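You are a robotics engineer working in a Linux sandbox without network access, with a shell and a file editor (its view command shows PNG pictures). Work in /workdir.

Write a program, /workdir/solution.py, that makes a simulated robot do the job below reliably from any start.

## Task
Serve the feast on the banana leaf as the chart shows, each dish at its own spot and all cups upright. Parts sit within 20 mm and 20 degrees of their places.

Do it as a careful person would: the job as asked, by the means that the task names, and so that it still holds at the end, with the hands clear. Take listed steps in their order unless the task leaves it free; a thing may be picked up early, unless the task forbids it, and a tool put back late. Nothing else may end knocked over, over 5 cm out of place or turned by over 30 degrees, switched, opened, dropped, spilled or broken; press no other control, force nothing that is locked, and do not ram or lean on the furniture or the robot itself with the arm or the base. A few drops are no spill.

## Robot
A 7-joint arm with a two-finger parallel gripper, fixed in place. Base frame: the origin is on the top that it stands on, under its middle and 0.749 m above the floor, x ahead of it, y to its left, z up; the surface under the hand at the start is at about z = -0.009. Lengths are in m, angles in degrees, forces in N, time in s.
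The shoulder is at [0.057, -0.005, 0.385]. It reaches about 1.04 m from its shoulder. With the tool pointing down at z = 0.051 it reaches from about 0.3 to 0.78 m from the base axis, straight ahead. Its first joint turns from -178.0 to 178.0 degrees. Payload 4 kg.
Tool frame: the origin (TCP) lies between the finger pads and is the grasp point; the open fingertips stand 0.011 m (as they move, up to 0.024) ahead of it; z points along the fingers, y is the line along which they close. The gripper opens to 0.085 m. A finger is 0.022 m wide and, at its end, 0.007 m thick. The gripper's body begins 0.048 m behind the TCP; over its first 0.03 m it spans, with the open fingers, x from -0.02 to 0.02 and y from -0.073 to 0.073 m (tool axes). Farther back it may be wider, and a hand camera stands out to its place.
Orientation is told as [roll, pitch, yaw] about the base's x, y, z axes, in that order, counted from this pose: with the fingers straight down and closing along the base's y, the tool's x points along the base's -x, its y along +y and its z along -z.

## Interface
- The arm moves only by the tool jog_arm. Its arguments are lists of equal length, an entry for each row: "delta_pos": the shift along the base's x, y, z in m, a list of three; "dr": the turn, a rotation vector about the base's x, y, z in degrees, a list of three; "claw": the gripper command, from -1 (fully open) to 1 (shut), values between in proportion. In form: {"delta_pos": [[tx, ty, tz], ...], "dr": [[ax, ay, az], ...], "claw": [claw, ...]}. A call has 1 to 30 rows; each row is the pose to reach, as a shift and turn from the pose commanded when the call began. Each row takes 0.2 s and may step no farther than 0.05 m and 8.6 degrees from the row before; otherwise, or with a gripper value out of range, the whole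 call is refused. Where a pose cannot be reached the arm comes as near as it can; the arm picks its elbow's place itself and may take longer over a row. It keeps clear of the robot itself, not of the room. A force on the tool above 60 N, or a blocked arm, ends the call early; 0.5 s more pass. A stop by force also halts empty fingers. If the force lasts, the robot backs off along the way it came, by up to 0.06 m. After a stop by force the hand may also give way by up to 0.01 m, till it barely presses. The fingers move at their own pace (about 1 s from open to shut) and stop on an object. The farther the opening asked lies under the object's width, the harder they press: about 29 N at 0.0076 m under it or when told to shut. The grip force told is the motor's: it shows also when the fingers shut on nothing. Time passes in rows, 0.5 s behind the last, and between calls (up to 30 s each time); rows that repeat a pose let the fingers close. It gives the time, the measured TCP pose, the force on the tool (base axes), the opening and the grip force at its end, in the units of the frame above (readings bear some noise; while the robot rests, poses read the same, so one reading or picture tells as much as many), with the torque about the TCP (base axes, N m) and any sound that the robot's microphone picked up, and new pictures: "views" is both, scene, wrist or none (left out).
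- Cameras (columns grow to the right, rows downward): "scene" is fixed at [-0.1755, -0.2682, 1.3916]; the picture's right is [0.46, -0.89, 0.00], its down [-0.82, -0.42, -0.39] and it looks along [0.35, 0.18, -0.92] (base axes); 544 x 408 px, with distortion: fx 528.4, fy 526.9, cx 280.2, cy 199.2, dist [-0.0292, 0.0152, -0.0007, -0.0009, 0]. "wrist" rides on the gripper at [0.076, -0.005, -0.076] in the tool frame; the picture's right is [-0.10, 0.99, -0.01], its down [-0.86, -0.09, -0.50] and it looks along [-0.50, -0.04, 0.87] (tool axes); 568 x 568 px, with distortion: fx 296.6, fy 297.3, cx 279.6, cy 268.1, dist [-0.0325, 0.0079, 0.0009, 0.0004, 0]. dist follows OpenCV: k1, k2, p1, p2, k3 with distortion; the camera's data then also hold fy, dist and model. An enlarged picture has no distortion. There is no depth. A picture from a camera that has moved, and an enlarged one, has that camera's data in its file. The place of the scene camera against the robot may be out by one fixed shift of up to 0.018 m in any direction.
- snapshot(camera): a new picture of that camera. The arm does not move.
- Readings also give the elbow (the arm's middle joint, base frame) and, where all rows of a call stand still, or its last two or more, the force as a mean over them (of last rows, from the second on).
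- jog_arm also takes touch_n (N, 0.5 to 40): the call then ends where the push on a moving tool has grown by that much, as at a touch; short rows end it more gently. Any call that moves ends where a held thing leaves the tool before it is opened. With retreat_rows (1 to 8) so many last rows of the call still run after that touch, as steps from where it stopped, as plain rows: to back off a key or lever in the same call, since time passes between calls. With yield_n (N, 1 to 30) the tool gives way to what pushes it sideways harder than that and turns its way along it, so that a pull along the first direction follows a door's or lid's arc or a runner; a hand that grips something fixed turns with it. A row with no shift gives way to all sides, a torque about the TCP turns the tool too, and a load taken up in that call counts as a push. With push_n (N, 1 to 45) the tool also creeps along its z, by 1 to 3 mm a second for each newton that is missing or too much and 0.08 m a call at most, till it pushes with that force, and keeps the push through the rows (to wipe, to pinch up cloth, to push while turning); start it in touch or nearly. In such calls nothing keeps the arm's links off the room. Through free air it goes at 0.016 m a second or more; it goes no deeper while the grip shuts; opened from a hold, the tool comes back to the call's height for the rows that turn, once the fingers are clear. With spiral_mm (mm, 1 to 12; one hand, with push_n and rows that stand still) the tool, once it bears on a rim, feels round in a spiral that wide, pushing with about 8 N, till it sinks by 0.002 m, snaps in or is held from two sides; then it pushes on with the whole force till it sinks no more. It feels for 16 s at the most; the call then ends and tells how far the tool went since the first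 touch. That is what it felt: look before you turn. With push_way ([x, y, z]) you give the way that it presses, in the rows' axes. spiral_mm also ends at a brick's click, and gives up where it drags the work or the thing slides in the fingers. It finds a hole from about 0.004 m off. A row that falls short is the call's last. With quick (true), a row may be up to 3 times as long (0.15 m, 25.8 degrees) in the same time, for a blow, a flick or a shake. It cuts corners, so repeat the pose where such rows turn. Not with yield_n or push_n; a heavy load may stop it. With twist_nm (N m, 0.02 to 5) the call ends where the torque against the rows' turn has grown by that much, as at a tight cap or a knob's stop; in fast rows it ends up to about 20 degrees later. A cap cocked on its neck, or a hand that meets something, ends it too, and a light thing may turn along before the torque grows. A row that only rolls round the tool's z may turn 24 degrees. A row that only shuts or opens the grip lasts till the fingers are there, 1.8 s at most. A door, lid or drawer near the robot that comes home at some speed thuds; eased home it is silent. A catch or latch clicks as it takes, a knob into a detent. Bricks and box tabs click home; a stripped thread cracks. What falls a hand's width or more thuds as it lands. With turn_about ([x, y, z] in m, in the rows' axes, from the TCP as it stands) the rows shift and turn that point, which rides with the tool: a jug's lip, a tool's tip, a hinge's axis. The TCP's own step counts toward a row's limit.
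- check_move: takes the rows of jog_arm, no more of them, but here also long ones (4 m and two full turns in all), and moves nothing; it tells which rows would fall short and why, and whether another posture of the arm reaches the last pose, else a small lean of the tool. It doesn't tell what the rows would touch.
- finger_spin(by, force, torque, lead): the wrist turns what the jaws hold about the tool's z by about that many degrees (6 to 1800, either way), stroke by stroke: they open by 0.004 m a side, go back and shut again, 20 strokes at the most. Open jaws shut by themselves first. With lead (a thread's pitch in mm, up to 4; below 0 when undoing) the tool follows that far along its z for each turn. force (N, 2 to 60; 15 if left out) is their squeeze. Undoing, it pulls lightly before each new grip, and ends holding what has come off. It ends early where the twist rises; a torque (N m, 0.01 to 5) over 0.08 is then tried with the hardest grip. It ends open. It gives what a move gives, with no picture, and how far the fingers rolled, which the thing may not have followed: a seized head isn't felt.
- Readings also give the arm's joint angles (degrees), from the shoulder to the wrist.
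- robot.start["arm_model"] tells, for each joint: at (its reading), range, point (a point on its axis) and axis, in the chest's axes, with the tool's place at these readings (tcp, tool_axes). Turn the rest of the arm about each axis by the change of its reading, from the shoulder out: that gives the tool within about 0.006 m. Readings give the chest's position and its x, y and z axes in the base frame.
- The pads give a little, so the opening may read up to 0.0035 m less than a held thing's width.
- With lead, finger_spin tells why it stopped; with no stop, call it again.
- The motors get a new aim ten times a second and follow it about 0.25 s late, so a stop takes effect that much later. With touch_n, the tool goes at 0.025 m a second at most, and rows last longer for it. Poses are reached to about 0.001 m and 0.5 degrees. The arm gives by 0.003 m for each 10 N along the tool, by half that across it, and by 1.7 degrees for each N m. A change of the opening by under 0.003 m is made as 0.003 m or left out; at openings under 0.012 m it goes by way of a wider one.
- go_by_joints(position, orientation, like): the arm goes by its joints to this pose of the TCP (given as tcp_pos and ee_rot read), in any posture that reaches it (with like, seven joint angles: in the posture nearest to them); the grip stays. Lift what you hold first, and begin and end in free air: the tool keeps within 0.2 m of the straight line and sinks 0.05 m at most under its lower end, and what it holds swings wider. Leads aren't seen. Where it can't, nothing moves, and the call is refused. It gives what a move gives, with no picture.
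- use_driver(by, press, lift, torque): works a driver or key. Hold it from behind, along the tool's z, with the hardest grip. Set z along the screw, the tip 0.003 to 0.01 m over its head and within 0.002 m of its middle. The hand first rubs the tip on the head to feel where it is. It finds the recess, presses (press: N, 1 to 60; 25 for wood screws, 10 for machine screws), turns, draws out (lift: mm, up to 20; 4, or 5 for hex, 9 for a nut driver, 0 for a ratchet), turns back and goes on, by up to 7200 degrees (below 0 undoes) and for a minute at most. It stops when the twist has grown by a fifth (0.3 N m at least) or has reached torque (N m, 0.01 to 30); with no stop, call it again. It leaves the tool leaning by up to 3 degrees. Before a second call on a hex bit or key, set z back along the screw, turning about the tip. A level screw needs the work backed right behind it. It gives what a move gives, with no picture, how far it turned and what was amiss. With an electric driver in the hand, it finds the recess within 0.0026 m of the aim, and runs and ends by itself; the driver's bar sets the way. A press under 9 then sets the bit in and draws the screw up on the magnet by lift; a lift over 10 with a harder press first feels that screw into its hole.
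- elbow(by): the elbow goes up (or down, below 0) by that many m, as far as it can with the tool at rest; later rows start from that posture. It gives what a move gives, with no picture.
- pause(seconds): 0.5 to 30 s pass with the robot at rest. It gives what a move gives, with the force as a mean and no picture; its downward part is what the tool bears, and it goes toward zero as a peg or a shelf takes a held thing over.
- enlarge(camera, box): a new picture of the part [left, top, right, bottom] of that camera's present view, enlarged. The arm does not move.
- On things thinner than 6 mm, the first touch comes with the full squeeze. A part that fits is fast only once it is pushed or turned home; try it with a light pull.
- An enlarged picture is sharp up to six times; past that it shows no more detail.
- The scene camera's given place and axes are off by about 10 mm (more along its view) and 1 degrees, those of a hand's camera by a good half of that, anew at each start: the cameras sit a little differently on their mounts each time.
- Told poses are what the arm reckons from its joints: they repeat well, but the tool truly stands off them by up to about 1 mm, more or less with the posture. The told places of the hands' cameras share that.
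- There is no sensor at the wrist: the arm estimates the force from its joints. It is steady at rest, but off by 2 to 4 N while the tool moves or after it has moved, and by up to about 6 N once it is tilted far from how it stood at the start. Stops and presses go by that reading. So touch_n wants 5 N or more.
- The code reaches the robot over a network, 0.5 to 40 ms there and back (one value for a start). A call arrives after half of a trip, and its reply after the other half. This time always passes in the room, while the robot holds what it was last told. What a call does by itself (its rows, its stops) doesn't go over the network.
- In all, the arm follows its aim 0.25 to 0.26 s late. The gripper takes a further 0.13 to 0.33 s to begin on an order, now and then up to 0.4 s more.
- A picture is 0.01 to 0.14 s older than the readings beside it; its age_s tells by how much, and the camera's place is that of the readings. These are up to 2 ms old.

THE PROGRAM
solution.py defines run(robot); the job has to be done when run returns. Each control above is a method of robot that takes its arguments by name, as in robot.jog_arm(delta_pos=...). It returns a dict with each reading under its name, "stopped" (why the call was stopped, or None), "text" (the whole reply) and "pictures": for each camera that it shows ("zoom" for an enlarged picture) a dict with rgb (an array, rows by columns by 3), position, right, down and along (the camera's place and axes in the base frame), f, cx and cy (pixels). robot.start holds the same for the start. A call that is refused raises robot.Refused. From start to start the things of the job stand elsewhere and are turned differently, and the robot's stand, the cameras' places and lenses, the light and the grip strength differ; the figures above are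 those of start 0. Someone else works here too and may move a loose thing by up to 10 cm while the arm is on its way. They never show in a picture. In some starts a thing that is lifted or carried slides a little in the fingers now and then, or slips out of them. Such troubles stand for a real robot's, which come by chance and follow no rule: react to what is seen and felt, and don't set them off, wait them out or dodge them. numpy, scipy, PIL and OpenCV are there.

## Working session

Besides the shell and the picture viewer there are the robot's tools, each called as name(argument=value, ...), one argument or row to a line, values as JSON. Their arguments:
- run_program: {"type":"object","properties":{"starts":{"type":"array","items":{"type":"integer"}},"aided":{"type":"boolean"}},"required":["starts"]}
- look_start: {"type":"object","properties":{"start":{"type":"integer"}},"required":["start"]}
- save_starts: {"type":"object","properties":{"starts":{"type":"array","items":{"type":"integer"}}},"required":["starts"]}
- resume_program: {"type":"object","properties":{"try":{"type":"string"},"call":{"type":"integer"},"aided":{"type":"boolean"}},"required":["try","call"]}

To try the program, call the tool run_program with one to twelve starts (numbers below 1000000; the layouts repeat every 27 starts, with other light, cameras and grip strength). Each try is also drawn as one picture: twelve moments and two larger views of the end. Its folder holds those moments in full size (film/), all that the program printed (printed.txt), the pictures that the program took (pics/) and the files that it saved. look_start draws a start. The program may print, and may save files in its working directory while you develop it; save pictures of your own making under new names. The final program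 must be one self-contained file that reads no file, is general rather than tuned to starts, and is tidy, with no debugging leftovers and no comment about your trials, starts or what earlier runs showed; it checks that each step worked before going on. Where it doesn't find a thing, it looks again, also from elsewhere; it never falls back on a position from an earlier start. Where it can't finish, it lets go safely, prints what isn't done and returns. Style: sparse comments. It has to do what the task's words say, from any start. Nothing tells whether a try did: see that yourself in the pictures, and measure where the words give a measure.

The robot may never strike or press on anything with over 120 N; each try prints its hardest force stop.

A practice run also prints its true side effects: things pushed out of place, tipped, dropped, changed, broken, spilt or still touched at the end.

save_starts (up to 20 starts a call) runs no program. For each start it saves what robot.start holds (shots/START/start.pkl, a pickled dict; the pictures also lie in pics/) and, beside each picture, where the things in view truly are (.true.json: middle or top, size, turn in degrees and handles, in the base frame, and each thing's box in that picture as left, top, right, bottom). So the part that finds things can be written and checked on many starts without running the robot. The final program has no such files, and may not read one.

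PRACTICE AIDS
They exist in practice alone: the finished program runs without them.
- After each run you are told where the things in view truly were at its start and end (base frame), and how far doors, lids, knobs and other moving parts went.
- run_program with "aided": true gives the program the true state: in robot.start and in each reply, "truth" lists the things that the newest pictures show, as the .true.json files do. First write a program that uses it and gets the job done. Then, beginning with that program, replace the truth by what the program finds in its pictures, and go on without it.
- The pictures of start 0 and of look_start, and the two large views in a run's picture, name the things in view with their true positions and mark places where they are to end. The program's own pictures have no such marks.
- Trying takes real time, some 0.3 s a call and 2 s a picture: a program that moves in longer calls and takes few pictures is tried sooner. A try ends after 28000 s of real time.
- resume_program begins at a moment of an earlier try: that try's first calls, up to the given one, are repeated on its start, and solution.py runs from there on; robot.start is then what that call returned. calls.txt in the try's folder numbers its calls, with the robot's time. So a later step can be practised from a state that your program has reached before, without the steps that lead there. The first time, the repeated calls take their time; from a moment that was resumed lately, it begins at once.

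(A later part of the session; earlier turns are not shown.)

```bash
cd /workdir && cat src/40_dishes.py
```

```text
# ---------------------------------------------------------------- the dishes

# Form and size in mm, for a leaf of usual length.
SHAPES = {'cup': ('cup', 50.4, 50.4, 29.8), 'small cup': ('cup', 36.6, 36.6, 23.9),
          'tumbler': ('cup', 46.6, 46.6, 55.8), 'mound': ('dome', 55.8, 55.8, 36.7),
          'pappadam': ('ball', 57.7, 57.7, 19.0), 'fritter': ('ball', 39.7, 39.7, 27.9),
          'chunk': ('cube', 19.8, 19.8, 17.9), 'banana': ('spindle', 79.2, 26.8, 26.6)}

# Name, shape, and the tones of the icon and of the food, against white paper.
MENU = [('thoran', 'cup', (0.03, 0.02, -0.1), (-0.06, -0.07, -0.17)),
        ('curd', 'cup', (0.1, 0.1, 0.11), (0.05, 0.06, 0.06)),
        ('beet', 'cup', (-0.06, -0.96, -0.44), (-0.05, -0.86, -0.34)),
        ('avial', 'cup', (0.0, -0.1, -0.99), (-0.14, -0.22, -0.86)),
        ('beans', 'cup', (-1.12, -0.79, -1.11), (-1.07, -0.73, -1.14)),
        ('pumpkin', 'cup', (-0.07, -0.59, -1.23), (-0.18, -0.71, -1.15)),
        ('ginger', 'small cup', (-0.93, -1.1, -1.09), (-0.81, -1.01, -1.04)),
        ('mango', 'small cup', (-0.15, -1.03, -1.06), (-0.25, -1.1, -1.19)),
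        ('lime', 'small cup', (-0.08, -0.21, -1.18), (-0.13, -0.31, -1.11)),
        ('jaggery payasam', 'tumbler', (-0.65, -0.99, -1.19), (-0.49, -0.83, -1.08)),
        ('milk payasam', 'tumbler', (0.0, -0.03, -0.06), (-0.07, -0.15, -0.18)),
        ('rice', 'mound', (-0.05, -0.11, -0.16), (-0.02, -0.11, -0.14)),
        ('rice', 'mound', (-0.05, -0.11, -0.16), (-0.02, -0.11, -0.14)),
        ('pappadam', 'pappadam', (-0.02, -0.15, -0.63), (-0.05, -0.19, -0.61)),
        ('fritter', 'fritter', (-0.79, -1.09, -1.21), (-0.7, -1.04, -1.19)),
        ('chunk', 'chunk', (-0.1, -0.34, -0.78), (-0.08, -0.28, -0.65)),
        ('chunk', 'chunk', (-0.1, -0.34, -0.78), (-0.08, -0.28, -0.65)),
        ('banana', 'banana', (0.02, -0.08, -1.07), (-0.12, -0.23, -1.02))]


class Shape:
    """A convex body round its middle, as points on its surface."""

    def __init__(self, form, size):
        self.form, self.half = form, np.array(size) / 2
        self.radius, self.width = self.half[0], 2 * self.half[1]
        self.is_cup = form == 'cup'
        self.is_soft = form in ('dome', 'ball', 'spindle')
        self.period = {'cube': np.pi / 2, 'spindle': 2 * np.pi}.get(form, 0)
        ring = heading(np.arange(36) * np.pi / 18)
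        sphere = np.vstack([np.cos(a) * ring + np.sin(a) * Z for a in np.linspace(-1.5, 1.5, 15)])
        self.rim = None
        if form == 'cup':
            points = np.vstack([ring + Z, 0.96 * ring - Z])
            self.rim = ring * (self.radius - 0.0011) + self.half * Z
        elif form == 'dome':
            points = np.maximum(sphere * (1, 1, 1.35) - 0.35 * Z, -1)
        elif form == 'cube':
            points = np.sign(sphere.round(6)) * 0.75 + 0.25 * sphere
            self.rim = (points * (0.96, 0.96, 0) + 0.92 * Z) * self.half
        elif form == 'spindle':
            x = sphere[:, 2:]
            points = sphere[:, ::-1] * (1 - 0.12 * x * (Y + Z)) + (0.6 * x ** 2 - 0.2) * Y
        else:
            points = sphere
        self.points = points * self.half
        self.footprint = np.sqrt(cv2.contourArea(cv2.convexHull(self.points[:, :2].astype(np.float32))) / np.pi)

    def distance(self, frame, points):
        x, y, z = np.moveaxis(abs((points - pos(frame)) @ rot(frame)), -1, 0)
        length, width, height = self.half
        if self.form == 'cube':
            return outside(x - length, y - width, z - height)
        return outside(np.hypot(np.maximum(x - length + width, 0), y) - width, z - height)

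    def under(self, axes):
        """How far the body reaches down from its middle."""
        return -(axes[..., 2, :] @ self.points.T).min(-1)

    def postures(self, lying):
        if lying:
            return about(Z, np.arange(12) * np.pi / 12) @ about(Y, np.pi / 2)
        return about(Z, np.arange(0, np.clip(self.period, 0.1, np.pi) - 0.01, np.pi / 8))

    def plain(self, lying):
        """The points that give the plainest edge: steel walls mirror what they stand on."""
        return self.points if lying or self.rim is None else self.rim

    def outline(self, frame, view, count=36):
        """Points of the body along its plain edge in the view, with their normals in the picture."""
        body = self.plain(is_lying(frame))
        return round_hull(view.project(apply(frame, body)), count, body)


def is_lying(frame):
    return frame[2, 2] < 0.6


def spin_spread(shape, frame):
    return 0.5 if shape.period or is_lying(frame) else 1e-6


def doubled(normals):
    x, y = normals.T
    return np.c_[x * x - y * y, 2 * x * y]


def tone_gap(a, b):
    """Difference in colour, with little weight on brightness."""
    gap = np.subtract(a, b)
    return norm(gap - 0.8 * gap.mean(-1, keepdims=True))


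def edge_profiles(shape, frame, views, offsets, bands=(0,)):
    """Edge strength across the outline, and how the outline moves as the body shifts and turns."""
    strengths, slopes = [], []
    for view in views:
        body, normals = shape.outline(frame, view)
        points = apply(frame, body)
        pixels = view.project(points)
        slope = np.stack([dot(view.project(points + 1e-4 * axis) - pixels, normals) for axis in np.eye(3)], -1)
        across = normals * norm(slope)[:, None] / 1e-4
        edges = np.mean([lookup(view.edges, pixels[:, None] + across[:, None] * (offsets + band)[:, None])
                         for band in bands], 0)
        seen = view.sees(points)
        strengths.append(dot(edges, doubled(normals)[:, None])[seen] * len(bands) ** 0.6)
        slopes.append(np.c_[unit(slope), np.cross(points - pos(frame), unit(slope))][seen])
    return np.vstack(strengths), np.vstack(slopes)


def fit_body(shape, guess, views, spread, axes=np.eye(3)):
    """The pose whose outline lies on edges in the views, and how well it does.

    The spread says how far the guess may be out: shifts along the axes, then turns about them.
    """
    def frame_at(x):
        change = basis @ x
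        return pose(pos(guess) + change[:3], turn(change[3:]) @ rot(guess))

    basis = np.kron(np.eye(2), axes) * spread
    bands = (-0.0011, 0.0011) if shape.is_cup and not is_lying(guess) else (0,)
    offsets = np.linspace(-0.012, 0.012, 61)
    strength, slope = edge_profiles(shape, guess, views, offsets, bands)
    if len(slope) < 10:
        return guess, 0.0
    grid = np.array(list(product(*(np.linspace(-1, 1, 9) * min(2, 0.008 / s) for s in spread[:3]))))
    cells = np.clip(np.searchsorted(offsets, slope @ basis[:, :3] @ grid.T), 0, len(offsets) - 1)
    merit = np.take_along_axis(cv2.blur(strength, (5, 1)), cells, 1).mean(0)
    if merit.max() < 0.1:
        return guess, 0.0
    x = np.r_[grid[np.argmax(merit - 0.005 * dot(grid, grid))], 0, 0, 0]
    for reach in (0.005, 0.004, 0.003, 0.002, 0.0015, 0.0015):
        offsets = np.linspace(-1.5, 1.5, 31) * reach
        strength, slope = edge_profiles(shape, frame_at(x), views, offsets, bands)
        if len(slope) < 10:
            return guess, 0.0
        strength = strength * np.exp(-0.5 * (offsets / reach) ** 2)
        found, slope, step = offsets[strength.argmax(1)], slope @ basis, np.zeros(6)
        for _ in range(3):
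            weight = 30 / len(slope) * np.clip(strength.max(1), 0, 0.7) / (0.001 ** 2 + (found - slope @ step) ** 2)
            step = np.linalg.solve(slope.T * weight @ slope + np.eye(6), slope.T @ (weight * found) - x)
        x += step
    strength, _ = edge_profiles(shape, frame_at(x), views, np.linspace(-0.0012, 0.0012, 7))
    return frame_at(x), np.minimum(strength.max(1) / 0.7, 1).sum() / max(len(strength), 18) - 0.015 * x @ x


@dataclass(eq=False)
class Sighting:
    shape: Shape
    frame: np.ndarray
    merit: float
    tone: np.ndarray


@dataclass(eq=False)
class Dish:
    name: str
    shape: Shape
    tone: tuple
    goal: np.ndarray
    frame: np.ndarray = None
    lost: bool = True
    parked: bool = False
    tries: int = 0

    def colour_gap(self, tone):
        """How far the tone is from this food's, allowing for glare and for a vivid camera."""
        change = np.linspace(0, 0.6, 13)[:, None]
        glaring = np.log(np.exp(self.tone) + change)
        vivid = np.multiply(self.tone, 1 + 0.6 * change)
        return np.min(tone_gap(np.stack([glaring, vivid]), tone) + 0.2 * change.T)

    def likeness(self, sighting):
        if sighting.shape is not self.shape:
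            return 0.0
        colour = 0.1 if is_lying(sighting.frame) else self.colour_gap(sighting.tone)
        return sighting.merit - 0.5 * colour - 2 * colour ** 2

    def is_served(self, distance=0.008, angle=np.radians(11)):
        if self.lost or self.frame[2, 2] < np.cos(angle) or norm((pos(self.frame) - pos(self.goal))[:2]) > distance:
            return False
        period = self.shape.period
        spin = bearing(self.frame[:3, 0]) - bearing(self.goal[:3, 0])
        return not period or abs((spin + period / 2) % period - period / 2) < angle


def lay_out(icons, room):
    """The dishes, each with the place on the leaf that its icon has on the chart."""
    shapes = {key: Shape(form, np.multiply(size, room.scale / 1000)) for key, (form, *size) in SHAPES.items()}
    misfit = np.array([[tone_gap(icon.tone, tone) + 2 * abs(np.log(drawn / shapes[key].footprint))
                        + abs(np.log(icon.slimness * shapes[key].half[1] / shapes[key].half[0]))
                        for icon in icons for drawn in [(icon.radius - 0.0014) * room.scale]]
                       for _, key, tone, _ in MENU])
    rows, columns = linear_sum_assignment(misfit)
    if len(rows) < len(MENU) or misfit[rows, columns].max() > 0.7:
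        raise Trouble('the chart could not be read')
    note('chart misfit', misfit[rows, columns].max())  # DEV
    return [Dish(name, shapes[key], tone,
                 room.leaf @ pose(pos(icons[k].frame) * room.scale + shapes[key].half * Z, rot(icons[k].frame)))
            for (name, key, _, tone), k in zip(MENU, columns)]


def spacing(a, b):
    return min(a.shape.distance(a.frame, apply(b.frame, np.vstack([b.shape.points[::5], 0 * Z]))).min(),
               b.shape.distance(b.frame, pos(a.frame)))


class Finder:
    """Finds and follows the dishes that rest on the leaf, the board or the table."""

    def __init__(self, room, white, dishes):
        self.room, self.white, self.dishes = room, white, dishes

    def resting(self, shape, place, axes):
        """The poses in which the body may rest here; at the board's edge it may lean."""
        room = self.room
        beyond = room.off_board(place)
        if not -0.007 < beyond < shape.radius + 0.007:
            return [at_height(pose(place, axes), room.ground(place) + shape.under(axes))]
        outward = unit(room.off_board(place + 0.001 * np.eye(3)) - beyond)
        leans = about(np.cross(Z, outward), np.radians(np.arange(28))) @ axes
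        points = shape.points @ leans.swapaxes(1, 2)
        heights = [(-points[..., 2] - BOARD_THICK * (beyond + points @ outward > slack)).max(1)
                   for slack in (0, -0.007, 0.007)]
        return [at_height(pose(place, leans[each.argmin()]), room.level - LEAF_THICK + each.min())
                for each in heights]

    def best_views(self, views, point):
        sights = np.array([view.eye for view in views]) - point
        worth = unit(sights)[:, 2] ** 2 / norm(sights) * (unit(sights)[:, 2] > 0.5)
        ranked = [k for k in np.argsort(-worth)[:9] if worth[k] and views[k].sees(point[None])[0]
                  and not self.room.hides(views[k].eye, point[None])[0]]
        return [views[k] for k in ranked[:5]]

    def tone_of(self, shape, frame, views):
        tones = []
        for view in views:
            body = shape.outline(frame, view)[0]
            inner = body.mean(0) + np.linspace(0.2, 0.75, 5)[:, None, None] * (body - body.mean(0))
            tone, seen = view.sample(apply(frame, inner))
            if seen.mean() > 0.2:
                tones.append(np.median(tone[seen], 0) - self.white)
        return np.median(tones, 0) if tones else np.array([-3, 0, 3])

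    def examine(self, shape, guess, views, spread, axes=np.eye(3)):
        frame, merit = fit_body(shape, guess, views, spread, axes)
        return Sighting(shape, frame, merit, self.tone_of(shape, frame, views))

    def examine_resting(self, shape, guess, views):
        height, tilt = (0.002, 0.08) if 0.6 < guess[2, 2] < 0.99 else (0.0012, 0.04)
        return self.examine(shape, guess, views, np.array([0.02, 0.02, height, tilt, tilt, spin_spread(shape, guess)]))

    def settled(self, shape, frame):
        """The pose set square on the ground, if it is nearly so."""
        flat = at_height(pose(pos(frame), about(Z, bearing(frame[:3, 0]))), self.room.ground(pos(frame)) + shape.half[2])
        distance, angle = gap_between(frame, flat)
        return flat if distance < 0.003 and angle < 0.1 else frame

    def hints(self, view, shapes, lying):
        """Places in one view where the edges look like one of the shapes from above."""
        room = self.room
        height = view.eye[2] - room.level - 0.02
        reach = height + 0.05
        sheet = Sheet(pose(view.eye - height * Z), (-reach,) * 2, (reach,) * 2, max(height / 230, 0.001))
        tone, seen = view.sample(sheet.points)
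        edges = cv2.GaussianBlur(edge_field(tone) * seen[..., None], (0, 0), 1.0)
        tone = cv2.blur(tone, (7, 7)) - self.white
        for shape in shapes:
            body, postures = shape.plain(lying), shape.postures(lying)
            zoom = height / (height + 0.02 - shape.half[2] - body[:, 2].mean())
            size = int(norm(shape.half) * zoom / sheet.step) + 2
            padded, merits = np.pad(edges, ((size, size), (size, size), (0, 0))), []
            for axes in postures:
                flat = (body @ axes.T)[:, :2] * zoom / sheet.step
                cells, normals = round_hull(flat, 48, flat)
                kernel = np.zeros((2 * size + 1, 2 * size + 1, 2), np.float32)
                np.add.at(kernel, tuple((cells.T[::-1] + size).round().astype(int)), doubled(normals) / 48)
                merits.append(cv2.matchTemplate(padded, kernel, cv2.TM_CCORR))
            merit = np.max(merits, 0)
            peaks = (merit == cv2.dilate(merit, disc(8))) & (merit > 0.14) & seen
            places = view.eye + (sheet.points[peaks] - view.eye) / zoom
            frames = pose(places, postures[np.argmax([each[peaks] for each in merits], 0)])
            free = ((room.off_board(places) < 0.25) & (room.clearance(places) > 0.7 * shape.half[1])
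                    & ~room.hides(view.eye, places))
            yield from (Sighting(shape, *row) for row in zip(frames[free], merit[peaks][free], tone[peaks][free]))

    def search(self, wanted, views, lying):
        """Bodies that may be the wanted dishes, best first."""
        taken = [dish for dish in self.dishes if not dish.lost]
        shapes = dict.fromkeys(dish.shape for dish in wanted)
        hints = [hint for view in views for hint in self.hints(view, shapes, lying)]
        sightings, tried = [], []
        for hint in sorted(hints, key=lambda hint: -hint.merit):
            shape, place = hint.shape, pos(hint.frame)
            if not lying and min(dish.colour_gap(hint.tone) for dish in wanted if dish.shape is shape) > 0.3:
                continue
            earlier = [norm(pos(other.frame) - place) for other in tried if other.shape is shape]
            if len(earlier) > 40 or min(earlier, default=1) < 0.005 or any(spacing(t, hint) < -0.008 for t in taken):
                continue
            tried.append(hint)
            if chosen := self.best_views(views, place):
                ways = about(Z, np.array([0, np.pi] if shape.form == 'spindle' else [0]))
                best = max((self.examine_resting(shape, guess, chosen) for way in ways
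                            for guess in self.resting(shape, place, rot(hint.frame) @ way)),
                           key=lambda sighting: sighting.merit)
                if self.room.clearance(apply(best.frame, shape.points)).min() < -0.006:
                    continue
                sightings.append(best)
                if len(chosen) > 2 and max(dish.likeness(best) for dish in wanted) > 0.87:
                    taken.append(best)
        return sorted(sightings, key=lambda sighting: -sighting.merit)

    def identify(self, wanted, views, least=0.6, lying=False):
        """Give each wanted dish the body that is most like it; return those that got one."""
        groups = []
        for sighting in self.search(wanted, views, lying) if wanted else ():
            group = next((group for group in groups if spacing(group[0], sighting) < -0.005), [])
            groups += [] if group else [group]
            group.append(sighting)
        if not groups:
            return []
        best = [[max(group, key=dish.likeness) for group in groups] for dish in wanted]
        gain = np.array([[dish.likeness(sighting) - least for sighting in row] for dish, row in zip(wanted, best)])
        for dish, row, sightings in zip(wanted, gain, best):
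            if dish.frame is not None:
                moved = norm([pos(sighting.frame) - pos(dish.frame) for sighting in sightings])
                row -= 0.2 * moved + (not dish.lost) * (0.12 + (moved > 0.13))
        found = []
        for i, j in zip(*linear_sum_assignment(np.maximum(gain, 0), maximize=True)):
            if gain[i, j] > 0:
                note('found', wanted[i].name, pos(best[i][j].frame), round(best[i][j].merit, 2), round(gain[i, j], 2), lying)  # DEV
                wanted[i].frame, wanted[i].lost = self.settled(wanted[i].shape, best[i][j].frame), False
                found.append(wanted[i])
        return found

    def in_sight(self, dish, view, steep):
        sight = unit(view.eye - pos(dish.frame))
        if sight[2] < steep or (sight @ dish.frame[:3, 2] < steep - 0.08 and not is_lying(dish.frame)):
            return False
        points = apply(dish.frame, dish.shape.outline(dish.frame, view, 16)[0])
        free = view.sees(points) & ~self.room.hides(view.eye, points)
        ray = points + np.linspace(0.01, 0.08, 8)[:, None, None] * sight
        for other in self.dishes:
            if other is not dish and not other.lost:
                free &= other.shape.distance(other.frame, ray).min(0) > 0
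        return free.mean() > 0.74

    def confirm(self, dish, view):
        """Tell whether the dish still stands where it stood, and mend its place a little."""
        spread = np.array([0.01, 0.01, 1e-6, 1e-6, 1e-6, spin_spread(dish.shape, dish.frame)])
        sighting = self.examine(dish.shape, dish.frame, [view], spread)
        moved = norm(pos(sighting.frame) - pos(dish.frame))
        if dish.likeness(sighting) < 0.5 or moved > 0.004: note('check', dish.name, round(sighting.merit, 2), round(dish.likeness(sighting), 2), round(moved, 4), (view.eye - pos(dish.frame)).round(2))  # DEV
        if moved > 0.007 or dish.likeness(sighting) < (0.25 if is_lying(dish.frame) else 0.4):
            return False
        sight = view.eye - pos(dish.frame)
        if sighting.merit > 0.7 and unit(sight)[2] > 0.8 and norm(sight) < 0.33:
            dish.frame = sighting.frame
        return True

    def update(self, view, focus=None):
        """Check the dishes against a new view: those that have moved count as lost."""
        shown = [dish for dish in self.dishes
                 if not dish.lost and self.in_sight(dish, view, 0.5 if dish is focus else 0.72)]
        for dish in shown:
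            dish.lost = not self.confirm(dish, view)
        near = [dish for dish in self.dishes if (dish.lost or dish not in shown) and dish is not focus
                and dish.frame is not None and norm((pos(dish.frame) - view.eye)[:2]) < view.eye[2] + 0.1]
        for dish in self.identify(near, [view]):
            dish.lost = True
```

```bash
cd /workdir && cat src/50_arm.py src/60_travel.py
```

```text
# ---------------------------------------------------------------- the arm

class Kinematics:
    """Foretells, for many poses or ways at once, the postures that the arm will take."""

    def __init__(self, start):
        model = start['arm_model']
        chest = pose(start['chest position'], np.array(start['chest axes']).T)
        self.points = apply(chest, np.array(model['point']))
        self.axes = unit(np.array(model['axis']) @ rot(chest).T)
        self.tool = chest @ pose(model['tcp'], turn(turn_vector(np.array(model['tool_axes']).T)))
        self.zero = np.radians(model['at'])
        self.low, self.high = np.radians(model['range']).T
        self.twists = np.zeros((7, 4, 4))
        self.twists[:, :3, :3] = np.cross(np.eye(3), self.axes[:, None])
        self.twists[:, :3, 3] = np.cross(self.points, self.axes)

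    def forward(self, angles):
        by = (angles - self.zero)[..., None, None]
        links = np.eye(4) + np.sin(by) * self.twists + (1 - np.cos(by)) * (self.twists @ self.twists)
        for k in range(1, 7):
            links[:, k] = links[:, k - 1] @ links[:, k]
        joints = dot(rot(links), self.points[:, None]) + pos(links)
        return links[:, 6] @ self.tool, joints, dot(rot(links), self.axes[:, None])

    def solve(self, angles, goals, rounds):
        """The nearest postures that reach the goals, their joints' places, and which of them do."""
        for left in range(rounds, -1, -1):
            tool, joints, axes = self.forward(angles)
            spin = 0.5 * np.cross(rot(tool), rot(goals), axisa=-2, axisb=-2).sum(-2)
            error = np.concatenate([pos(goals) - pos(tool), 0.3 * spin], -1)
            if not left or norm(error).max() < 5e-4:
                return angles, joints, norm(error) < 1.5e-3
            slope = np.concatenate([np.cross(axes, pos(tool)[:, None] - joints), 0.3 * axes], -1)
            for _ in range(2):
                square = slope.swapaxes(1, 2) @ slope + 1e-4 * np.eye(6)
                step = (slope @ np.linalg.solve(square, error[..., None]))[..., 0]
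                slope[np.where(step > 0, angles >= self.high, angles <= self.low)] = 0
            step /= np.maximum(1, abs(step).max(-1, keepdims=True) / 0.4)
            angles = np.clip(angles + step, self.low, self.high)

    def postures(self, goals):
        """For each goal, postures with the elbow up and to either side, and which are real."""
        polar = to_polar(goals)
        seeds = np.array([[[angle + side, 0.5, 1.5 * side, 1.6, -side, 1.0, np.clip(roll, -2.6, 2.6)]
                           for side in (0, -0.35, 0.35, -0.8, 0.8)]
                          for angle, roll in polar[:, [0, 5]]])
        angles, _, found = self.solve(seeds.reshape(-1, 7), np.repeat(goals, seeds.shape[1], 0), 20)
        return angles.reshape(seeds.shape), found.reshape(seeds.shape[:2])

    def strain(self, angles):
        room = np.minimum(angles - self.low, self.high - angles)
        return np.sum(np.maximum(0, 1 - room / 0.2) ** 2, -1)

    def rehearse(self, angles, ways, room):
        """The cost of each way (infinite where it can't be gone) and the posture at its end."""
        worst = np.zeros(len(ways))
        angles = np.array(np.broadcast_to(angles, (len(ways), 7)))
        for goals in ways.swapaxes(0, 1):
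            live = np.flatnonzero(np.isfinite(worst))
            if not len(live):
                break
            after, joints, found = self.solve(angles[live], goals[live], 4)
            shoulder, elbow, wrist, flange = joints[:, [1, 3, 5, 6]].swapaxes(0, 1)
            upper = np.linspace(shoulder, elbow, 9)[3:]
            lower = np.concatenate([np.linspace(elbow, wrist, 7), np.linspace(wrist, flange, 4)[1:]])
            gap = np.minimum(post_clearance(upper).min(0) - 0.01,
                             np.minimum(body_clearance(lower), room.clearance(lower)).min(0)) - 0.048
            jump = abs(after - angles[live]).max(-1)
            swivel = abs(unit(np.cross(elbow - shoulder, wrist - elbow))[:, 2])
            cost = (self.strain(after) + 3 * np.maximum(0, 1 - gap / 0.03) + 3 * np.maximum(0, jump - 0.35)
                    + 3 * np.maximum(0, swivel - 0.35) + 20 * room.stray(lower).max(0))
            worst[live] = np.where(found & (gap > 0), np.maximum(worst[live], cost), np.inf)
            angles[live] = after
        return worst, angles


class Arm:
    """Sends the moves and keeps the latest readings."""

    def __init__(self, robot):
        self.robot = robot
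        self.kinematics = Kinematics(robot.start)
        self.calibration = Calibration(self.kinematics)
        self.reading = robot.start
        self.aim = self.tool
        self.asked = FULL_OPEN

    @property
    def tool(self):
        return told_tool(self.reading)

    @property
    def angles(self):
        return np.radians(self.reading['joint angles'])

    @property
    def opening(self):
        return self.reading['gripper_width']

    @property
    def squeeze(self):
        return self.reading['gripper_force']

    def rows(self, way):
        return dict(delta_pos=(pos(way) - pos(self.aim)).tolist(),
                    dr=np.degrees(turn_vector(rot(way) @ rot(self.aim).T)).tolist(),
                    claw=[float(1 - 2 * self.asked / FULL_OPEN)] * len(way))

    def arrived(self, goal):
        distance, angle = gap_between(self.tool, goal)
        there = not self.reading['stopped'] and distance < 0.004 and angle < 0.03
        self.aim = goal if there else self.tool
        return there

    def follow(self, way, opening=None, **options):
        """Go along the poses; tell whether the last one was reached."""
        if opening is not None:
            self.asked = np.clip(opening, 0, FULL_OPEN)
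        way = joined(*(line(a, b, 0.048) for a, b in zip([self.aim, *way], way)))
        for part in np.array_split(way, -(-len(way) // 30)):
            self.reading = self.robot.jog_arm(**self.rows(part), **options)
            if not self.arrived(part[-1]):
                return False
        return True

    def move(self, goal, step=0.04, **options):
        return self.follow(line(self.aim, goal, step), **options)

    def grip(self, opening):
        """Set the opening; a step that is too small for the gripper goes by way of a wider one."""
        if 0 < self.asked - opening < 0.003:
            self.follow(self.aim[None], self.asked + 0.0032)
        self.follow(self.aim[None], opening)

    def accepts(self, way):
        keep = np.unique(np.linspace(0, len(way) - 1, 30).round().astype(int))
        return 'short' not in self.robot.check_move(**self.rows(way[keep]))['text']

    def take_posture(self, goal, angles):
        told = Rotation.from_matrix(rot(goal) @ TOLD_ZERO).as_euler('xyz', degrees=True)
        try:
            self.reading = self.robot.go_by_joints(position=pos(goal).tolist(), orientation=told.tolist(),
                                                   like=np.degrees(angles).tolist())
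        except self.robot.Refused:
            return False
        return self.arrived(goal)

    def look(self):
        self.reading = self.robot.jog_arm(**self.rows(self.aim[None]), views='wrist')
        return View(self.reading, self.calibration)


# ---------------------------------------------------------------- getting about

class Pilot:
    """Takes the empty hand from place to place, clear of the room and of the robot itself."""

    def __init__(self, arm, room):
        self.arm, self.room = arm, room
        self.hull = hand_points(FULL_OPEN, 0.015)
        first = View(arm.reading, arm.calibration)
        camera = np.linalg.inv(arm.tool) @ first.frame
        self.eye = pos(camera)
        self.gaze = rot(camera) @ first.local_rays(first.middle * (1, 0.67))[0]
        self.focal = first.focal[0]

    def fixed_gap(self, points):
        return np.minimum(self.room.clearance(points), body_clearance(points))

    def hand_gap(self, ways):
        points = apply(ways, self.hull)
        return np.minimum(self.fixed_gap(points), points[..., 2] - self.room.level - TALLEST).min(-1)

    @staticmethod
    def perch(frames):
        """Poses high over the given ones, where the arm is free to change its posture."""
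        polar = to_polar(frames)
        polar[..., :3] = np.clip(polar[..., :3], (-1.6, 0.38, HIGH), (1.5, 0.45, 0.46))
        polar[..., 3:5] *= 0.5
        return from_polar(polar)

    def travel(self, goals, costs=0.0, tails=None, opening=None):
        """Go to the best goal from which its tail can be gone on; give its index, or None."""
        arm, kinematics = self.arm, self.arm.kinematics
        tails = goals[:, None] if tails is None else tails
        costs = costs + 0.1 * abs(to_polar(goals)[:, 5] - to_polar(arm.aim)[5])
        options = []
        for lowest, tuck in ((0.0, 0.0), (0.15, 0.8), (HIGH, 0.5)):
            level = np.maximum(lowest, np.minimum(pos(goals)[:, 2], 0.2))
            first = at_height(arm.aim, np.maximum(level, pos(arm.aim)[2]))
            last = at_height(goals, np.maximum(level, pos(goals)[:, 2]))
            ways = joined(line(arm.aim, first), arc(first, last, tuck=tuck), line(last, goals))
            effort = crowding(self.hand_gap(ways), 0.04) + lowest + kinematics.rehearse(arm.angles, joined(ways, tails), self.room)[0]
            best = np.argmin(costs + effort)
            options.append((costs[best] + effort[best], best, ways[best], None))
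            if options[-1][0] < costs.min() + 0.5:
                break
        else:
            perches = self.perch(goals)
            ways = arc(perches, goals)
            postures, real = kinematics.postures(perches)
            which = np.nonzero(real)[0]
            if len(which):
                effort = kinematics.rehearse(postures[real], joined(ways, tails)[which], self.room)[0]
                total = effort + 0.6 + (costs + crowding(self.hand_gap(ways), 0.04))[which]
                best = np.argmin(total)
                options.append((total[best], which[best], ways[which[best]], postures[real][best]))
        for total, index, way, posture in sorted(options, key=lambda option: option[0]):
            if not np.isfinite(total):
                break
            note('travel', np.round([o[0] for o in options], 2), posture is not None, to_polar(goals[index]).round(2))  # DEV
            if posture is not None:
                self.rise()
                if not arm.take_posture(self.perch(goals[index]), posture):
                    raise Trouble('the arm could not change its posture')
            if not arm.follow(way, opening):
                raise Trouble('the arm stopped on its way')
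            return index
        return None

    def rise(self):
        arm = self.arm
        lifted = at_height(arm.aim, max(pos(arm.aim)[2], 0.15))
        arm.follow(joined(line(arm.aim, lifted), arc(lifted, self.perch(lifted))))

    def look_at(self, target, distance, way=-Z, roll=0.0):
        """A picture of the target, taken as nearly along the given way as the arm allows."""
        outward = bearing(target - PIVOT)
        leans = np.array(list(product((0, -0.3, 0.3), (0, -0.3, 0.3, -0.6, 0.6), (0,))))
        rolls = np.radians((0, -50, 50, -100, 100, -150, 150))
        level = about(Z, outward + rolls) @ DOWN
        level = turn(-lean_to(level @ self.gaze)) @ level
        axes = (turn(lean_to(way) + leans @ about(Z, outward).T)[:, None] @ level).reshape(-1, 3, 3)
        goals = pose(target - axes @ (self.eye + distance * self.gaze), axes)
        costs = (3 * norm(leans)[:, None] + 0.4 * abs(rolls - roll)).ravel()
        fit = (self.hand_gap(goals) > 0.02) & within_reach(goals) & (apply(goals, self.hull)[..., 2].min(1) > 0.09)
        keep = np.flatnonzero(fit)[np.argsort(costs[fit])[:24]]
        if not len(keep) or self.travel(goals[keep], costs[keep], opening=FULL_OPEN) is None:
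            return None
        return self.arm.look()


def tightness(gap, wanted, least):
    return np.where(gap > least, 3 * np.maximum(0, 1 - gap / wanted), np.inf)


def crowding(gaps, ample):
    """A cost for coming nearer to anything on a way than its two ends must."""
    wanted = np.clip(gaps[..., [0, -1]].min(-1), 0.004, ample)
    return tightness(gaps.min(-1), wanted, 0.4 * wanted)


def within_reach(frames):
    span = norm(pos(backed(frames, 0.31)) - PIVOT - 0.385 * Z)
    return (span > 0.252) & (span < 0.728)
```

```bash
cd /workdir && cat src/65_plan.py src/70_task.py src/99_dev.py
```

```text
# ---------------------------------------------------------------- planning a dish's way

TILTS = np.radians((0, 15, -15, 30, -30, 45, -45, -55, -65, 70, 90, -90, 110, -110, 125, -125))
PICK_PLAY, PLACE_PLAY = 0.012, 0.007


def hold_on(shape, tilts):
    """The tool's poses against a carrier: a frame that looks down through the middle of the dish."""
    waist = shape.half[2] * (0.65 if shape.form == 'dome' else 1)
    slope = np.clip(abs(tilts), 1e-6, 1)
    depth = waist - 0.0035
    inset = np.clip((depth - 0.005 * np.cos(slope)) / np.sin(slope), 0.004, 0.011)
    bite = np.minimum((depth - inset * np.sin(slope)) / np.cos(slope), 0.01)
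    contact = np.c_[np.sign(tilts) * (0.011 - inset), 0 * bite, tip_ahead(shape.width) - bite]
    return pose((shape.half[2] - waist) * Z, about(Y, -tilts)) @ pose(-contact)


def dish_gap(frames, points, bodies):
    """How near the points that ride with each frame come to the bodies."""
    placed = apply(frames.astype(np.float32), points.astype(np.float32))
    gaps = np.ones(placed.shape[:-1], np.float32)
    low = placed[..., 2] < max((pos(frame)[2] + shape.half[2] for shape, frame in bodies), default=0) + 0.02
    near = placed[low]
    for shape, frame in bodies if len(near) else ():
        if norm(pos(frame) - np.clip(pos(frame), near.min(0), near.max(0))) < shape.radius + 0.03:
            gaps[low] = np.minimum(gaps[low], shape.distance(frame.astype(np.float32), near))
    return gaps.min(-1)


class Station:
    """The grips by which the hand can come to a dish in a given pose, and leave with it."""

    def __init__(self, pilot, shape, frame, play):
        self.shape, self.frame = shape, frame
        self.opening = min(shape.width + play * (1 + is_lying(frame)), FULL_OPEN)
        self.hand = hand_points(self.opening, 0.005)
        self.hull = hand_points(self.opening, 0.012)
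        self.load = shape.points[::1 if shape.is_cup else 5] @ DOWN
        step = np.pi if is_lying(frame) else min(shape.period, np.pi) or np.pi / 12
        self.spin, self.tilt = np.array(list(product(np.arange(0, 6.28, step), TILTS))).T
        self.carrier = frame @ pose(0 * Z, about(Z, self.spin) @ DOWN)
        self.hold = hold_on(shape, self.tilt)
        self.tool = self.carrier @ self.hold
        slope = np.arccos(np.clip(-self.tool[:, 2, 2], -1, 1))
        self.cost = np.where(slope < (1.15 if shape.is_cup else 0.9), 0.5 * slope + 1.2 * slope ** 2, np.inf)
        self.up = np.tile(Z, (len(slope), 1))
        self.rise = pilot.room.level + TALLEST + 0.02 - apply(self.tool, self.hull)[..., 2].min(1)
        self.mind_room(pilot)
        self.mind_arm(pilot)

    @property
    def usable(self):
        return np.flatnonzero(np.isfinite(self.cost))

    def hover(self, k):
        return shifted(self.tool[k], self.up[k] * self.rise[k, None])

    def lane(self, k):
        """Poses of the tool and of the carrier on the way up."""
        lift = np.array([0, 0.12, 0.28, 0.5, 0.75, 1])[:, None] * (self.up[k] * self.rise[k, None])[:, None]
        return shifted(self.tool[k, None], lift), shifted(self.carrier[k, None], lift)

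    def mind_room(self, pilot):
        """Choose how steeply each grip leaves: from under the robot's plate it has to back out."""
        k = self.usable
        lean = self.tool[k, :3, 2] / self.tool[k, 2:3, 2] - Z
        slants, costs = np.array([0, 1, 2]), []
        for slant in slants:
            self.up[k] = Z + slant * lean
            tools, carriers = self.lane(k)
            gap = np.minimum(pilot.fixed_gap(apply(tools, self.hull)).min((1, 2)),
                             body_clearance(apply(carriers[:, 1:], self.load)).min((1, 2)))
            costs.append(tightness(gap, 0.016, 0.003) + 0.2 * slant)
        self.up[k] = Z + slants[np.argmin(costs, 0), None] * lean
        ground = pilot.room.ground_clearance(apply(self.tool[k], self.hand)) + 0.05 * np.minimum(self.hand[:, 2], 0)
        self.cost[k] += np.min(costs, 0) + tightness(ground.min(1), 0.0025, 0.001)

    def mind_arm(self, pilot):
        self.cost[~within_reach(self.tool)] = np.inf
        k = self.usable
        if len(k):
            postures, real = pilot.arm.kinematics.postures(self.hover(k))
            effort = np.full(real.shape, np.inf)
            ways = self.lane(k)[0][np.nonzero(real)[0]][:, [5, 3, 0]]
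            effort[real] = pilot.arm.kinematics.rehearse(postures[real], ways, pilot.room)[0]
            self.cost[k] += effort.min(1)

    def gaps(self, bodies, k):
        """How near the hand comes to the bodies with these grips, or the dish on a slanting way."""
        gaps = dish_gap(self.tool[k], self.hand, bodies)
        slanting = norm(self.up[k, :2]) > 0.01
        if slanting.any():
            tools, carriers = self.lane(k[slanting])
            load = dish_gap(carriers, self.load, bodies)
            gaps[slanting] = np.minimum(dish_gap(tools, self.hand, bodies),
                                        load + np.maximum(0, 0.006 - load[:, :1])).min(1)
        return gaps

    def costs(self, bodies):
        costs, k = self.cost.copy(), self.usable
        costs[k] += narrowness(self.gaps(bodies, k))
        return costs


def narrowness(gaps):
    return tightness(gaps, 0.006, 0.001) + 0.1 * tightness(gaps, 0.02, 0)


class Spots:
    """The stations at the dishes' places on the leaf, and how served dishes hinder them."""

    def __init__(self, pilot, dishes):
        self.dishes = dishes
        self.stations = {dish: Station(pilot, dish.shape, dish.goal, PLACE_PLAY) for dish in dishes}
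        self.costs = [np.array([station.costs([(other.shape, other.goal)] * (other is not dish)) for other in dishes])
                      for dish, station in self.stations.items()]

    def hardship(self, served):
        """The cost of the hardest spot, if the dishes other than these follow in the best order."""
        present = np.ones(len(self.dishes), bool)
        left = {k for k, dish in enumerate(self.dishes) if dish not in served}
        worst = 0.0
        while left:
            cost, last = min((self.costs[k][present].max(0).min(), k) for k in left)
            worst = max(worst, cost)
            left.remove(last)
            present[last] = False
        return worst


@dataclass
class Route:
    """One way to take a dish from one station to another: a grip at each, and the way between."""
    source: Station
    take: int
    target: Station
    give: int
    way: np.ndarray


def pairings(source, target, bodies):
    """Pairs of grips that hold the dish alike, with their costs: good ones first, but varied."""
    costs = source.costs(bodies)[:, None] + target.costs(bodies)
    costs += 0.08 * abs(to_polar(source.carrier)[:, 5:] - to_polar(target.carrier)[:, 5])
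    costs[source.tilt[:, None] != target.tilt] = np.inf
    if source.shape.form == 'spindle':
        costs[source.spin[:, None] != target.spin] = np.inf
    rank, pairs = costs.copy(), []
    while len(pairs) < 60 and np.isfinite(rank).any():
        i, j = np.unravel_index(rank.argmin(), rank.shape)
        pairs.append((i, j, costs[i, j]))
        rank[i] += 0.15
        rank[:, j] += 0.15
        rank[i, j] = np.inf
    return pairs


def carry(pilot, source, i, target, j, bodies):
    """The best way for the loaded hand from over one station to over the other, and its cost."""
    best = np.inf, None
    for height in (0.02, 0.05, 0.075, 0.13):
        if best[0] < 5 * height:
            break
        first, last = (shifted(end.carrier[k], end.up[k] * (pilot.room.level + height - pos(end.frame)[2]
                                                            + end.shape.under(rot(end.frame))))
                       for end, k in ((source, i), (target, j)))
        direct = joined(first[None], arc(first, last, 0.022))
        bows = np.array([0, 0.15, -0.15, 0.35, -0.35])
        swell = bows[:, None] * np.sin(np.linspace(0, np.pi, len(direct)))
        carriers = shifted(direct, swell[..., None] * np.cross(Z, pos(last) - pos(first)))
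        tools = carriers @ source.hold[i]
        points = np.concatenate([apply(tools, source.hull), apply(carriers, source.load)], -2)
        loose = np.minimum(dish_gap(tools, source.hull, bodies), dish_gap(carriers, source.load, bodies))
        costs = (5 * height + 0.4 * abs(bows) + crowding(pilot.fixed_gap(points).min(-1), 0.025)
                 + tightness(np.minimum(loose, points[..., 2].min(-1) - pilot.room.level).min(1), 0.016, 0.008)
                 + np.where(within_reach(tools).all(1), 0, np.inf))
        best = min(best, (costs.min(), tools[costs.argmin()]), key=lambda option: option[0])
    return best


def set_out(pilot, source, target, bodies):
    """Plan the whole way of a dish and bring the hand over it; give the route, or None."""
    pairs = pairings(source, target, bodies)
    for batch in (pairs[:8], pairs[8:28], pairs[28:]):
        routes, costs, tails = [], [], []
        for i, j, cost in batch:
            effort, way = carry(pilot, source, i, target, j, bodies)
            if np.isfinite(effort):
                routes.append(Route(source, i, target, j, way))
                costs.append(cost + effort)
                tails.append(joined(line(source.hover(i), source.tool[i]), line(source.tool[i], way[0]), way,
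                                    line(way[-1], target.tool[j]), line(target.tool[j], target.hover(j))))
        if routes:
            steps = np.arange(max(map(len, tails)))
            chosen = pilot.travel(source.hover([route.take for route in routes]), np.array(costs),
                                  np.array([tail.take(steps, 0, mode='clip') for tail in tails]), source.opening)
            if chosen is not None:
                note('route', round(costs[chosen], 2), 'best', round(pairs[0][2], 2), 'tilt', round(np.degrees(source.tilt[routes[chosen].take])), 'z', pos(routes[chosen].way)[:, 2].max().round(3), 'gaps', source.gaps(bodies, np.array([routes[chosen].take])), target.gaps(bodies, np.array([routes[chosen].give])))  # DEV
                return routes[chosen]
    return None


# ---------------------------------------------------------------- looking about

class Scout:
    """Takes the pictures from which the setting and the dishes are known."""

    def __init__(self, pilot):
        self.pilot, self.arm, self.room = pilot, pilot.arm, pilot.room
        views, middle = self.find_setting()
        views += self.survey(middle, with_chart=True)
        self.room.chart = Chart(views, self.arm.calibration.adjust(views))
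        white, outline, icons = self.room.chart.read(views)
        self.room.measure(views, outline)
        self.dishes = lay_out(icons, self.room)
        self.finder = Finder(self.room, white, self.dishes)
        self.find_in(views)
        keep(self)  # DEV

    @property
    def lost(self):
        return [dish for dish in self.dishes if dish.lost]

    def find_setting(self):
        """Look round from high up till the chart and the leaf are found."""
        arm = self.arm
        angle = to_polar(arm.aim)[0]
        lifted = shifted(arm.aim, 0.03 * Z - 0.02 * heading(angle))
        arm.follow([lifted, pose(PIVOT + 0.38 * heading(angle) + 0.42 * Z, rot(arm.aim))])
        views = []
        for sweep, lean in (((50, 30, 10, -10, -30, -50), 0.42), ((-60, -40, -20, 0, 20, 40, 60), 0.6)):
            for step in np.radians(sweep) * (1 if angle > 0 else -1):
                if self.pilot.travel(from_polar([[step, 0.33, 0.46, 0, -lean, 0]]), opening=FULL_OPEN) is not None:
                    views.append(arm.look())
            try:
                chart = Chart(views, arm.calibration.adjust(views))
                middle = chart.leaf_guess(views)[0]
            except Trouble:
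                continue
            self.room.chart = chart
            return views, middle
        raise Trouble('the chart and the leaf were not found')

    def survey(self, middle, with_chart=False):
        """Pictures of the leaf and of all that stands round it."""
        chart = self.room.chart
        side = np.sign((pos(self.arm.aim) - middle) @ chart.right) * chart.right
        distance = 0.0013 * self.pilot.focal
        stops = [(middle + u * side + v * chart.back, distance)
                 for u, v in ((0.4, 0.13), (0.42, -0.13), (0.21, -0.16), (0.2, 0.05), (0, -0.08),
                              (-0.2, 0.05), (-0.21, -0.16), (-0.42, -0.13), (-0.4, 0.13))]
        if with_chart:
            stops[4:4] = [(chart.middle, 1.15 * distance, unit(chart.back - 1.2 * Z - k * side))
                          for k in (0.55, 0, -0.55)]
        return [view for stop in stops if (view := self.pilot.look_at(*stop))]

    def look_round(self, place, distance, count):
        """Pictures of a place from so many sides."""
        sides = heading(bearing(place - PIVOT) + np.pi / 2 + np.arange(count) * 2 * np.pi / count)
        return [view for side in sides if (view := self.pilot.look_at(place, distance, unit(0.25 * side - Z)))]

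    def find_in(self, views):
        self.finder.identify(self.lost, views)
        self.finder.identify([dish for dish in self.lost if dish.shape.is_cup], views, 0.35, lying=True)

    def glance(self, focus=None):
        self.finder.update(self.arm.look(), focus)

    def recover(self):
        """Look for the lost dishes: where they were, round about there, and then everywhere."""
        for dish in self.dishes:
            views = []
            for distance, count in ((0.27, 2), (0.4, 3)):
                if dish.lost and dish.frame is not None:
                    note('recover', dish.name, distance)  # DEV
                    views += self.look_round(pos(dish.frame), distance, count)
                    self.finder.identify(self.lost, views)
            if dish.lost and views:
                self.find_in(views)
        if self.lost:
            note('resurvey', [dish.name for dish in self.lost])  # DEV
            self.find_in(self.survey(pos(self.room.leaf) - 0.04 * self.room.chart.back))

    def inspect(self):
        """Find all the dishes anew in pictures of the leaf."""
        places = apply(self.room.leaf, np.array([(0.12, 0.04, 0), (0.1, -0.07, 0), (0, 0, 0),
                                                 (-0.1, -0.07, 0), (-0.12, 0.04, 0)]))
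        views = [view for place in places if (view := self.pilot.look_at(place, 0.3))]
        for dish in self.dishes:
            dish.lost = True
        self.finder.identify(self.dishes, views, 0.5)


# ---------------------------------------------------------------- handling a dish

class Waiter:
    """Takes one dish from where it stands to another place."""

    def __init__(self, scout):
        self.scout, self.pilot, self.arm, self.room = scout, scout.pilot, scout.arm, scout.room

    def bodies(self, but):
        return [(dish.shape, dish.frame) for dish in self.scout.dishes if dish is not but and dish.frame is not None]

    def bring(self, dish, target):
        """Try to take the dish to the target; tell whether there was a way to try."""
        source = Station(self.pilot, dish.shape, dish.frame, PICK_PLAY)
        route = set_out(self.pilot, source, target, self.bodies(dish))
        if route is None:
            note('no route', dish.name)  # DEV
            return False
        missing = len(self.scout.lost)
        self.scout.glance(dish)
        dish.tries += dish.lost
        if len(self.scout.lost) == missing:
            dish.tries += 1
            self.transfer(dish, route)
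        return True

    def transfer(self, dish, route):
        arm, source, target = self.arm, route.source, route.target
        mend = dish.frame @ np.linalg.inv(source.frame)
        start, hover = mend @ source.tool[route.take], mend @ source.hover(route.take)
        if not (arm.move(hover) and arm.move(start, 0.005, touch_n=8) and self.clasp(dish.shape)):
            note('pick failed', dish.name, arm.reading['stopped'], arm.opening, arm.squeeze, gap_between(arm.tool, start))  # DEV
            arm.grip(source.opening)
            arm.move(hover)
            dish.lost = True
            return
        note('held', dish.name, round(dish.shape.width, 4), round(arm.asked, 4), arm.opening, arm.squeeze)  # DEV
        way = joined(line(start, route.way[0], 0.012), route.way[1:])
        if arm.follow(way) and self.holds(dish.shape) and self.set_down(dish.shape, target.tool[route.give]):
            dish.frame, hover = target.frame, target.hover(route.give)
        elif self.holds(dish.shape):
            note('back', dish.name, arm.reading['stopped'], gap_between(arm.tool, target.tool[route.give]))  # DEV
            arm.follow(way[norm(pos(way) - pos(arm.aim)).argmin()::-1])
            self.set_down(dish.shape, start)
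        else:
            note('slipped', dish.name, arm.reading['text'])  # DEV
            dish.frame, dish.lost = at_height(pose(pos(arm.tool)), self.room.level + dish.shape.half[2]), True
            hover = at_height(arm.aim, max(pos(hover)[2], pos(arm.aim)[2]))
        arm.grip(target.opening)
        arm.move(hover, 0.015)
        self.scout.glance(dish)

    def holds(self, shape):
        return self.arm.squeeze > 1 and abs(self.arm.opening - shape.width) < 0.008

    def clasp(self, shape):
        """Close the fingers on a dish; on food only till they just hold it."""
        arm = self.arm
        arm.grip(shape.width - 0.004 * shape.is_cup)
        while arm.squeeze < 2.6 and arm.asked > shape.width - 0.01:
            arm.grip(arm.asked - 0.0013)
        return self.holds(shape)

    def set_down(self, shape, tool):
        """Lower the held dish till it stands; tell whether that was at the expected height."""
        arm = self.arm
        up = unit(pos(arm.aim) - pos(tool))
        way = joined(line(arm.aim, shifted(tool, 0.01 * up), 0.005),
                     line(shifted(tool, 0.01 * up), shifted(tool, -0.0005 * shape.is_cup * Z), 0.0015))
        arm.follow(way, touch_n=6)
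        note('down', arm.reading['stopped'] is not None, (pos(arm.tool) - pos(tool)).round(4), arm.reading['ft_force'], arm.squeeze)  # DEV
        return norm(pos(arm.tool) - pos(tool)) < 0.012 and self.holds(shape)


# ---------------------------------------------------------------- the job

class Feast:
    """Decides which dish is moved next, and where to."""

    def __init__(self, scout):
        self.scout, self.room, self.dishes = scout, scout.room, scout.dishes
        self.waiter = Waiter(scout)
        self.spots = Spots(scout.pilot, self.dishes)

    def match_twins(self):
        """Give dishes that are alike the spots that are nearer to them."""
        for a, b in combinations(self.dishes, 2):
            if a.name == b.name and not (a.lost or b.lost):
                gaps = np.sqrt(norm(pos(np.array([[a.frame], [b.frame]])) - pos(np.array([a.goal, b.goal]))))
                if gaps.trace() > gaps[::-1].trace() + 0.02:
                    a.frame, b.frame, a.parked, b.parked = b.frame, a.frame, b.parked, a.parked

    def is_free(self, dish):
        there = replace(dish, frame=dish.goal)
        return all(spacing(other, there) > 0.003 for other in self.dishes if other is not dish and not other.lost)

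    def parking(self, dish):
        """Stations on the bare board that have room round them and are easy to reach."""
        room = self.room
        places = Sheet(room.leaf, (-0.6, -0.3), (0.6, 0.15), 0.015).points.reshape(-1, 3)
        bodies = self.waiter.bodies(dish) + [(other.shape, other.goal) for other in self.dishes]
        gaps = np.min([shape.distance(frame, places) for shape, frame in bodies]
                      + [self.scout.pilot.fixed_gap(places + 0.08 * Z) - 0.06, 0.03 - room.off_board(places)], 0)
        worth = (np.minimum(gaps, 0.1) - 0.05 * norm(places - pos(dish.frame))
                 - 0.5 * np.maximum(0, abs(norm(places - PIVOT) - 0.43) - 0.1))
        worth[(gaps < dish.shape.radius + 0.02) | (room.off_board(places) > -0.045)] = -np.inf
        for _ in range(3):
            if np.isfinite(worth).any():
                place = places[worth.argmax()]
                worth[norm(places - place) < 0.12] = -np.inf
                frame = self.scout.finder.resting(dish.shape, place, rot(dish.goal))[0]
                yield Station(self.scout.pilot, dish.shape, frame, PICK_PLAY)

    def step(self):
        """Serve a dish, or else set one aside; tell whether there was anything to try."""
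        self.match_twins()
        served = [dish for dish in self.dishes if dish.is_served()]
        waiting = [dish for dish in self.dishes if dish not in served and not dish.lost and dish.tries < 8]
        waiting.sort(key=lambda dish: (dish.tries // 3, self.room.ground(pos(dish.frame)) < self.room.level,
                                       -self.room.on_leaf(pos(dish.goal))[1]))
        bearable = max(self.spots.hardship(served) + 0.2, 1.0)
        for dish in waiting:
            if self.is_free(dish) and self.spots.hardship(served + [dish]) <= bearable:
                note('--- serve', dish.name, dish.tries, pos(dish.frame))  # DEV
                if self.waiter.bring(dish, self.spots.stations[dish]):
                    return True
        for dish in waiting:
            for station in () if dish.parked else self.parking(dish):
                note('--- park', dish.name, pos(station.frame))  # DEV
                if self.waiter.bring(dish, station):
                    dish.parked = norm(pos(dish.frame) - pos(station.frame)) < 0.02
                    return True
        return False

    def serve(self):
        checked = False
        for _ in range(120):
            self.scout.recover()
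            if self.step():
                checked = False
            elif checked:
                return
            else:
                self.scout.inspect()
                checked = True


def run(robot):
    scout = Scout(Pilot(Arm(robot), Room()))
    Feast(scout).serve()
    left = [dish.name for dish in scout.dishes if not dish.is_served(0.015, np.radians(17))]
    keep(scout, 'end')  # DEV
    print('Not served: ' + ', '.join(left) if left else 'The feast is served.')


_run = run
def run(robot):
    import pickle, time
    log = [('start', {}, robot.start)]
    class Spy:
        start, Refused = robot.start, robot.Refused
        def __getattr__(self, name):
            def call(**kw):
                try:
                    r = getattr(robot, name)(**kw)
                except robot.Refused as e:
                    log.append((name, kw, {'refused': str(e)})); raise
                log.append((name, kw, r))
                return r
            return call
    import builtins
    out = open('dev.txt', 'w')
    t0 = time.time()
    def note(*a):
        out.write('[%d %.0fs] ' % (len(log) - 1, time.time() - t0) + ' '.join(map(str, a)) + '\n'); out.flush()
    globals()['note'] = note
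    def keep(scout, name='first'):
        room = scout.room
        pickle.dump(dict(call=len(log) - 1, cal=scout.arm.calibration.values, white=scout.finder.white, chart=vars(room.chart),
                         room={k: v for k, v in vars(room).items() if k != 'chart'},
                         dishes=[(d.name, d.goal, d.frame, d.lost) for d in scout.dishes]), open(name + '.pkl', 'wb'))
    globals()['keep'] = keep
    np.set_printoptions(precision=4, suppress=True, linewidth=200)
    try:
        _run(Spy())
    finally:
        note('end cpu', time.process_time())
        for _, _, r in log:
            for p in r.get('pictures', {}).values():
                p.pop('rgb', None)
        pickle.dump(log, open('log.pkl', 'wb'))
```

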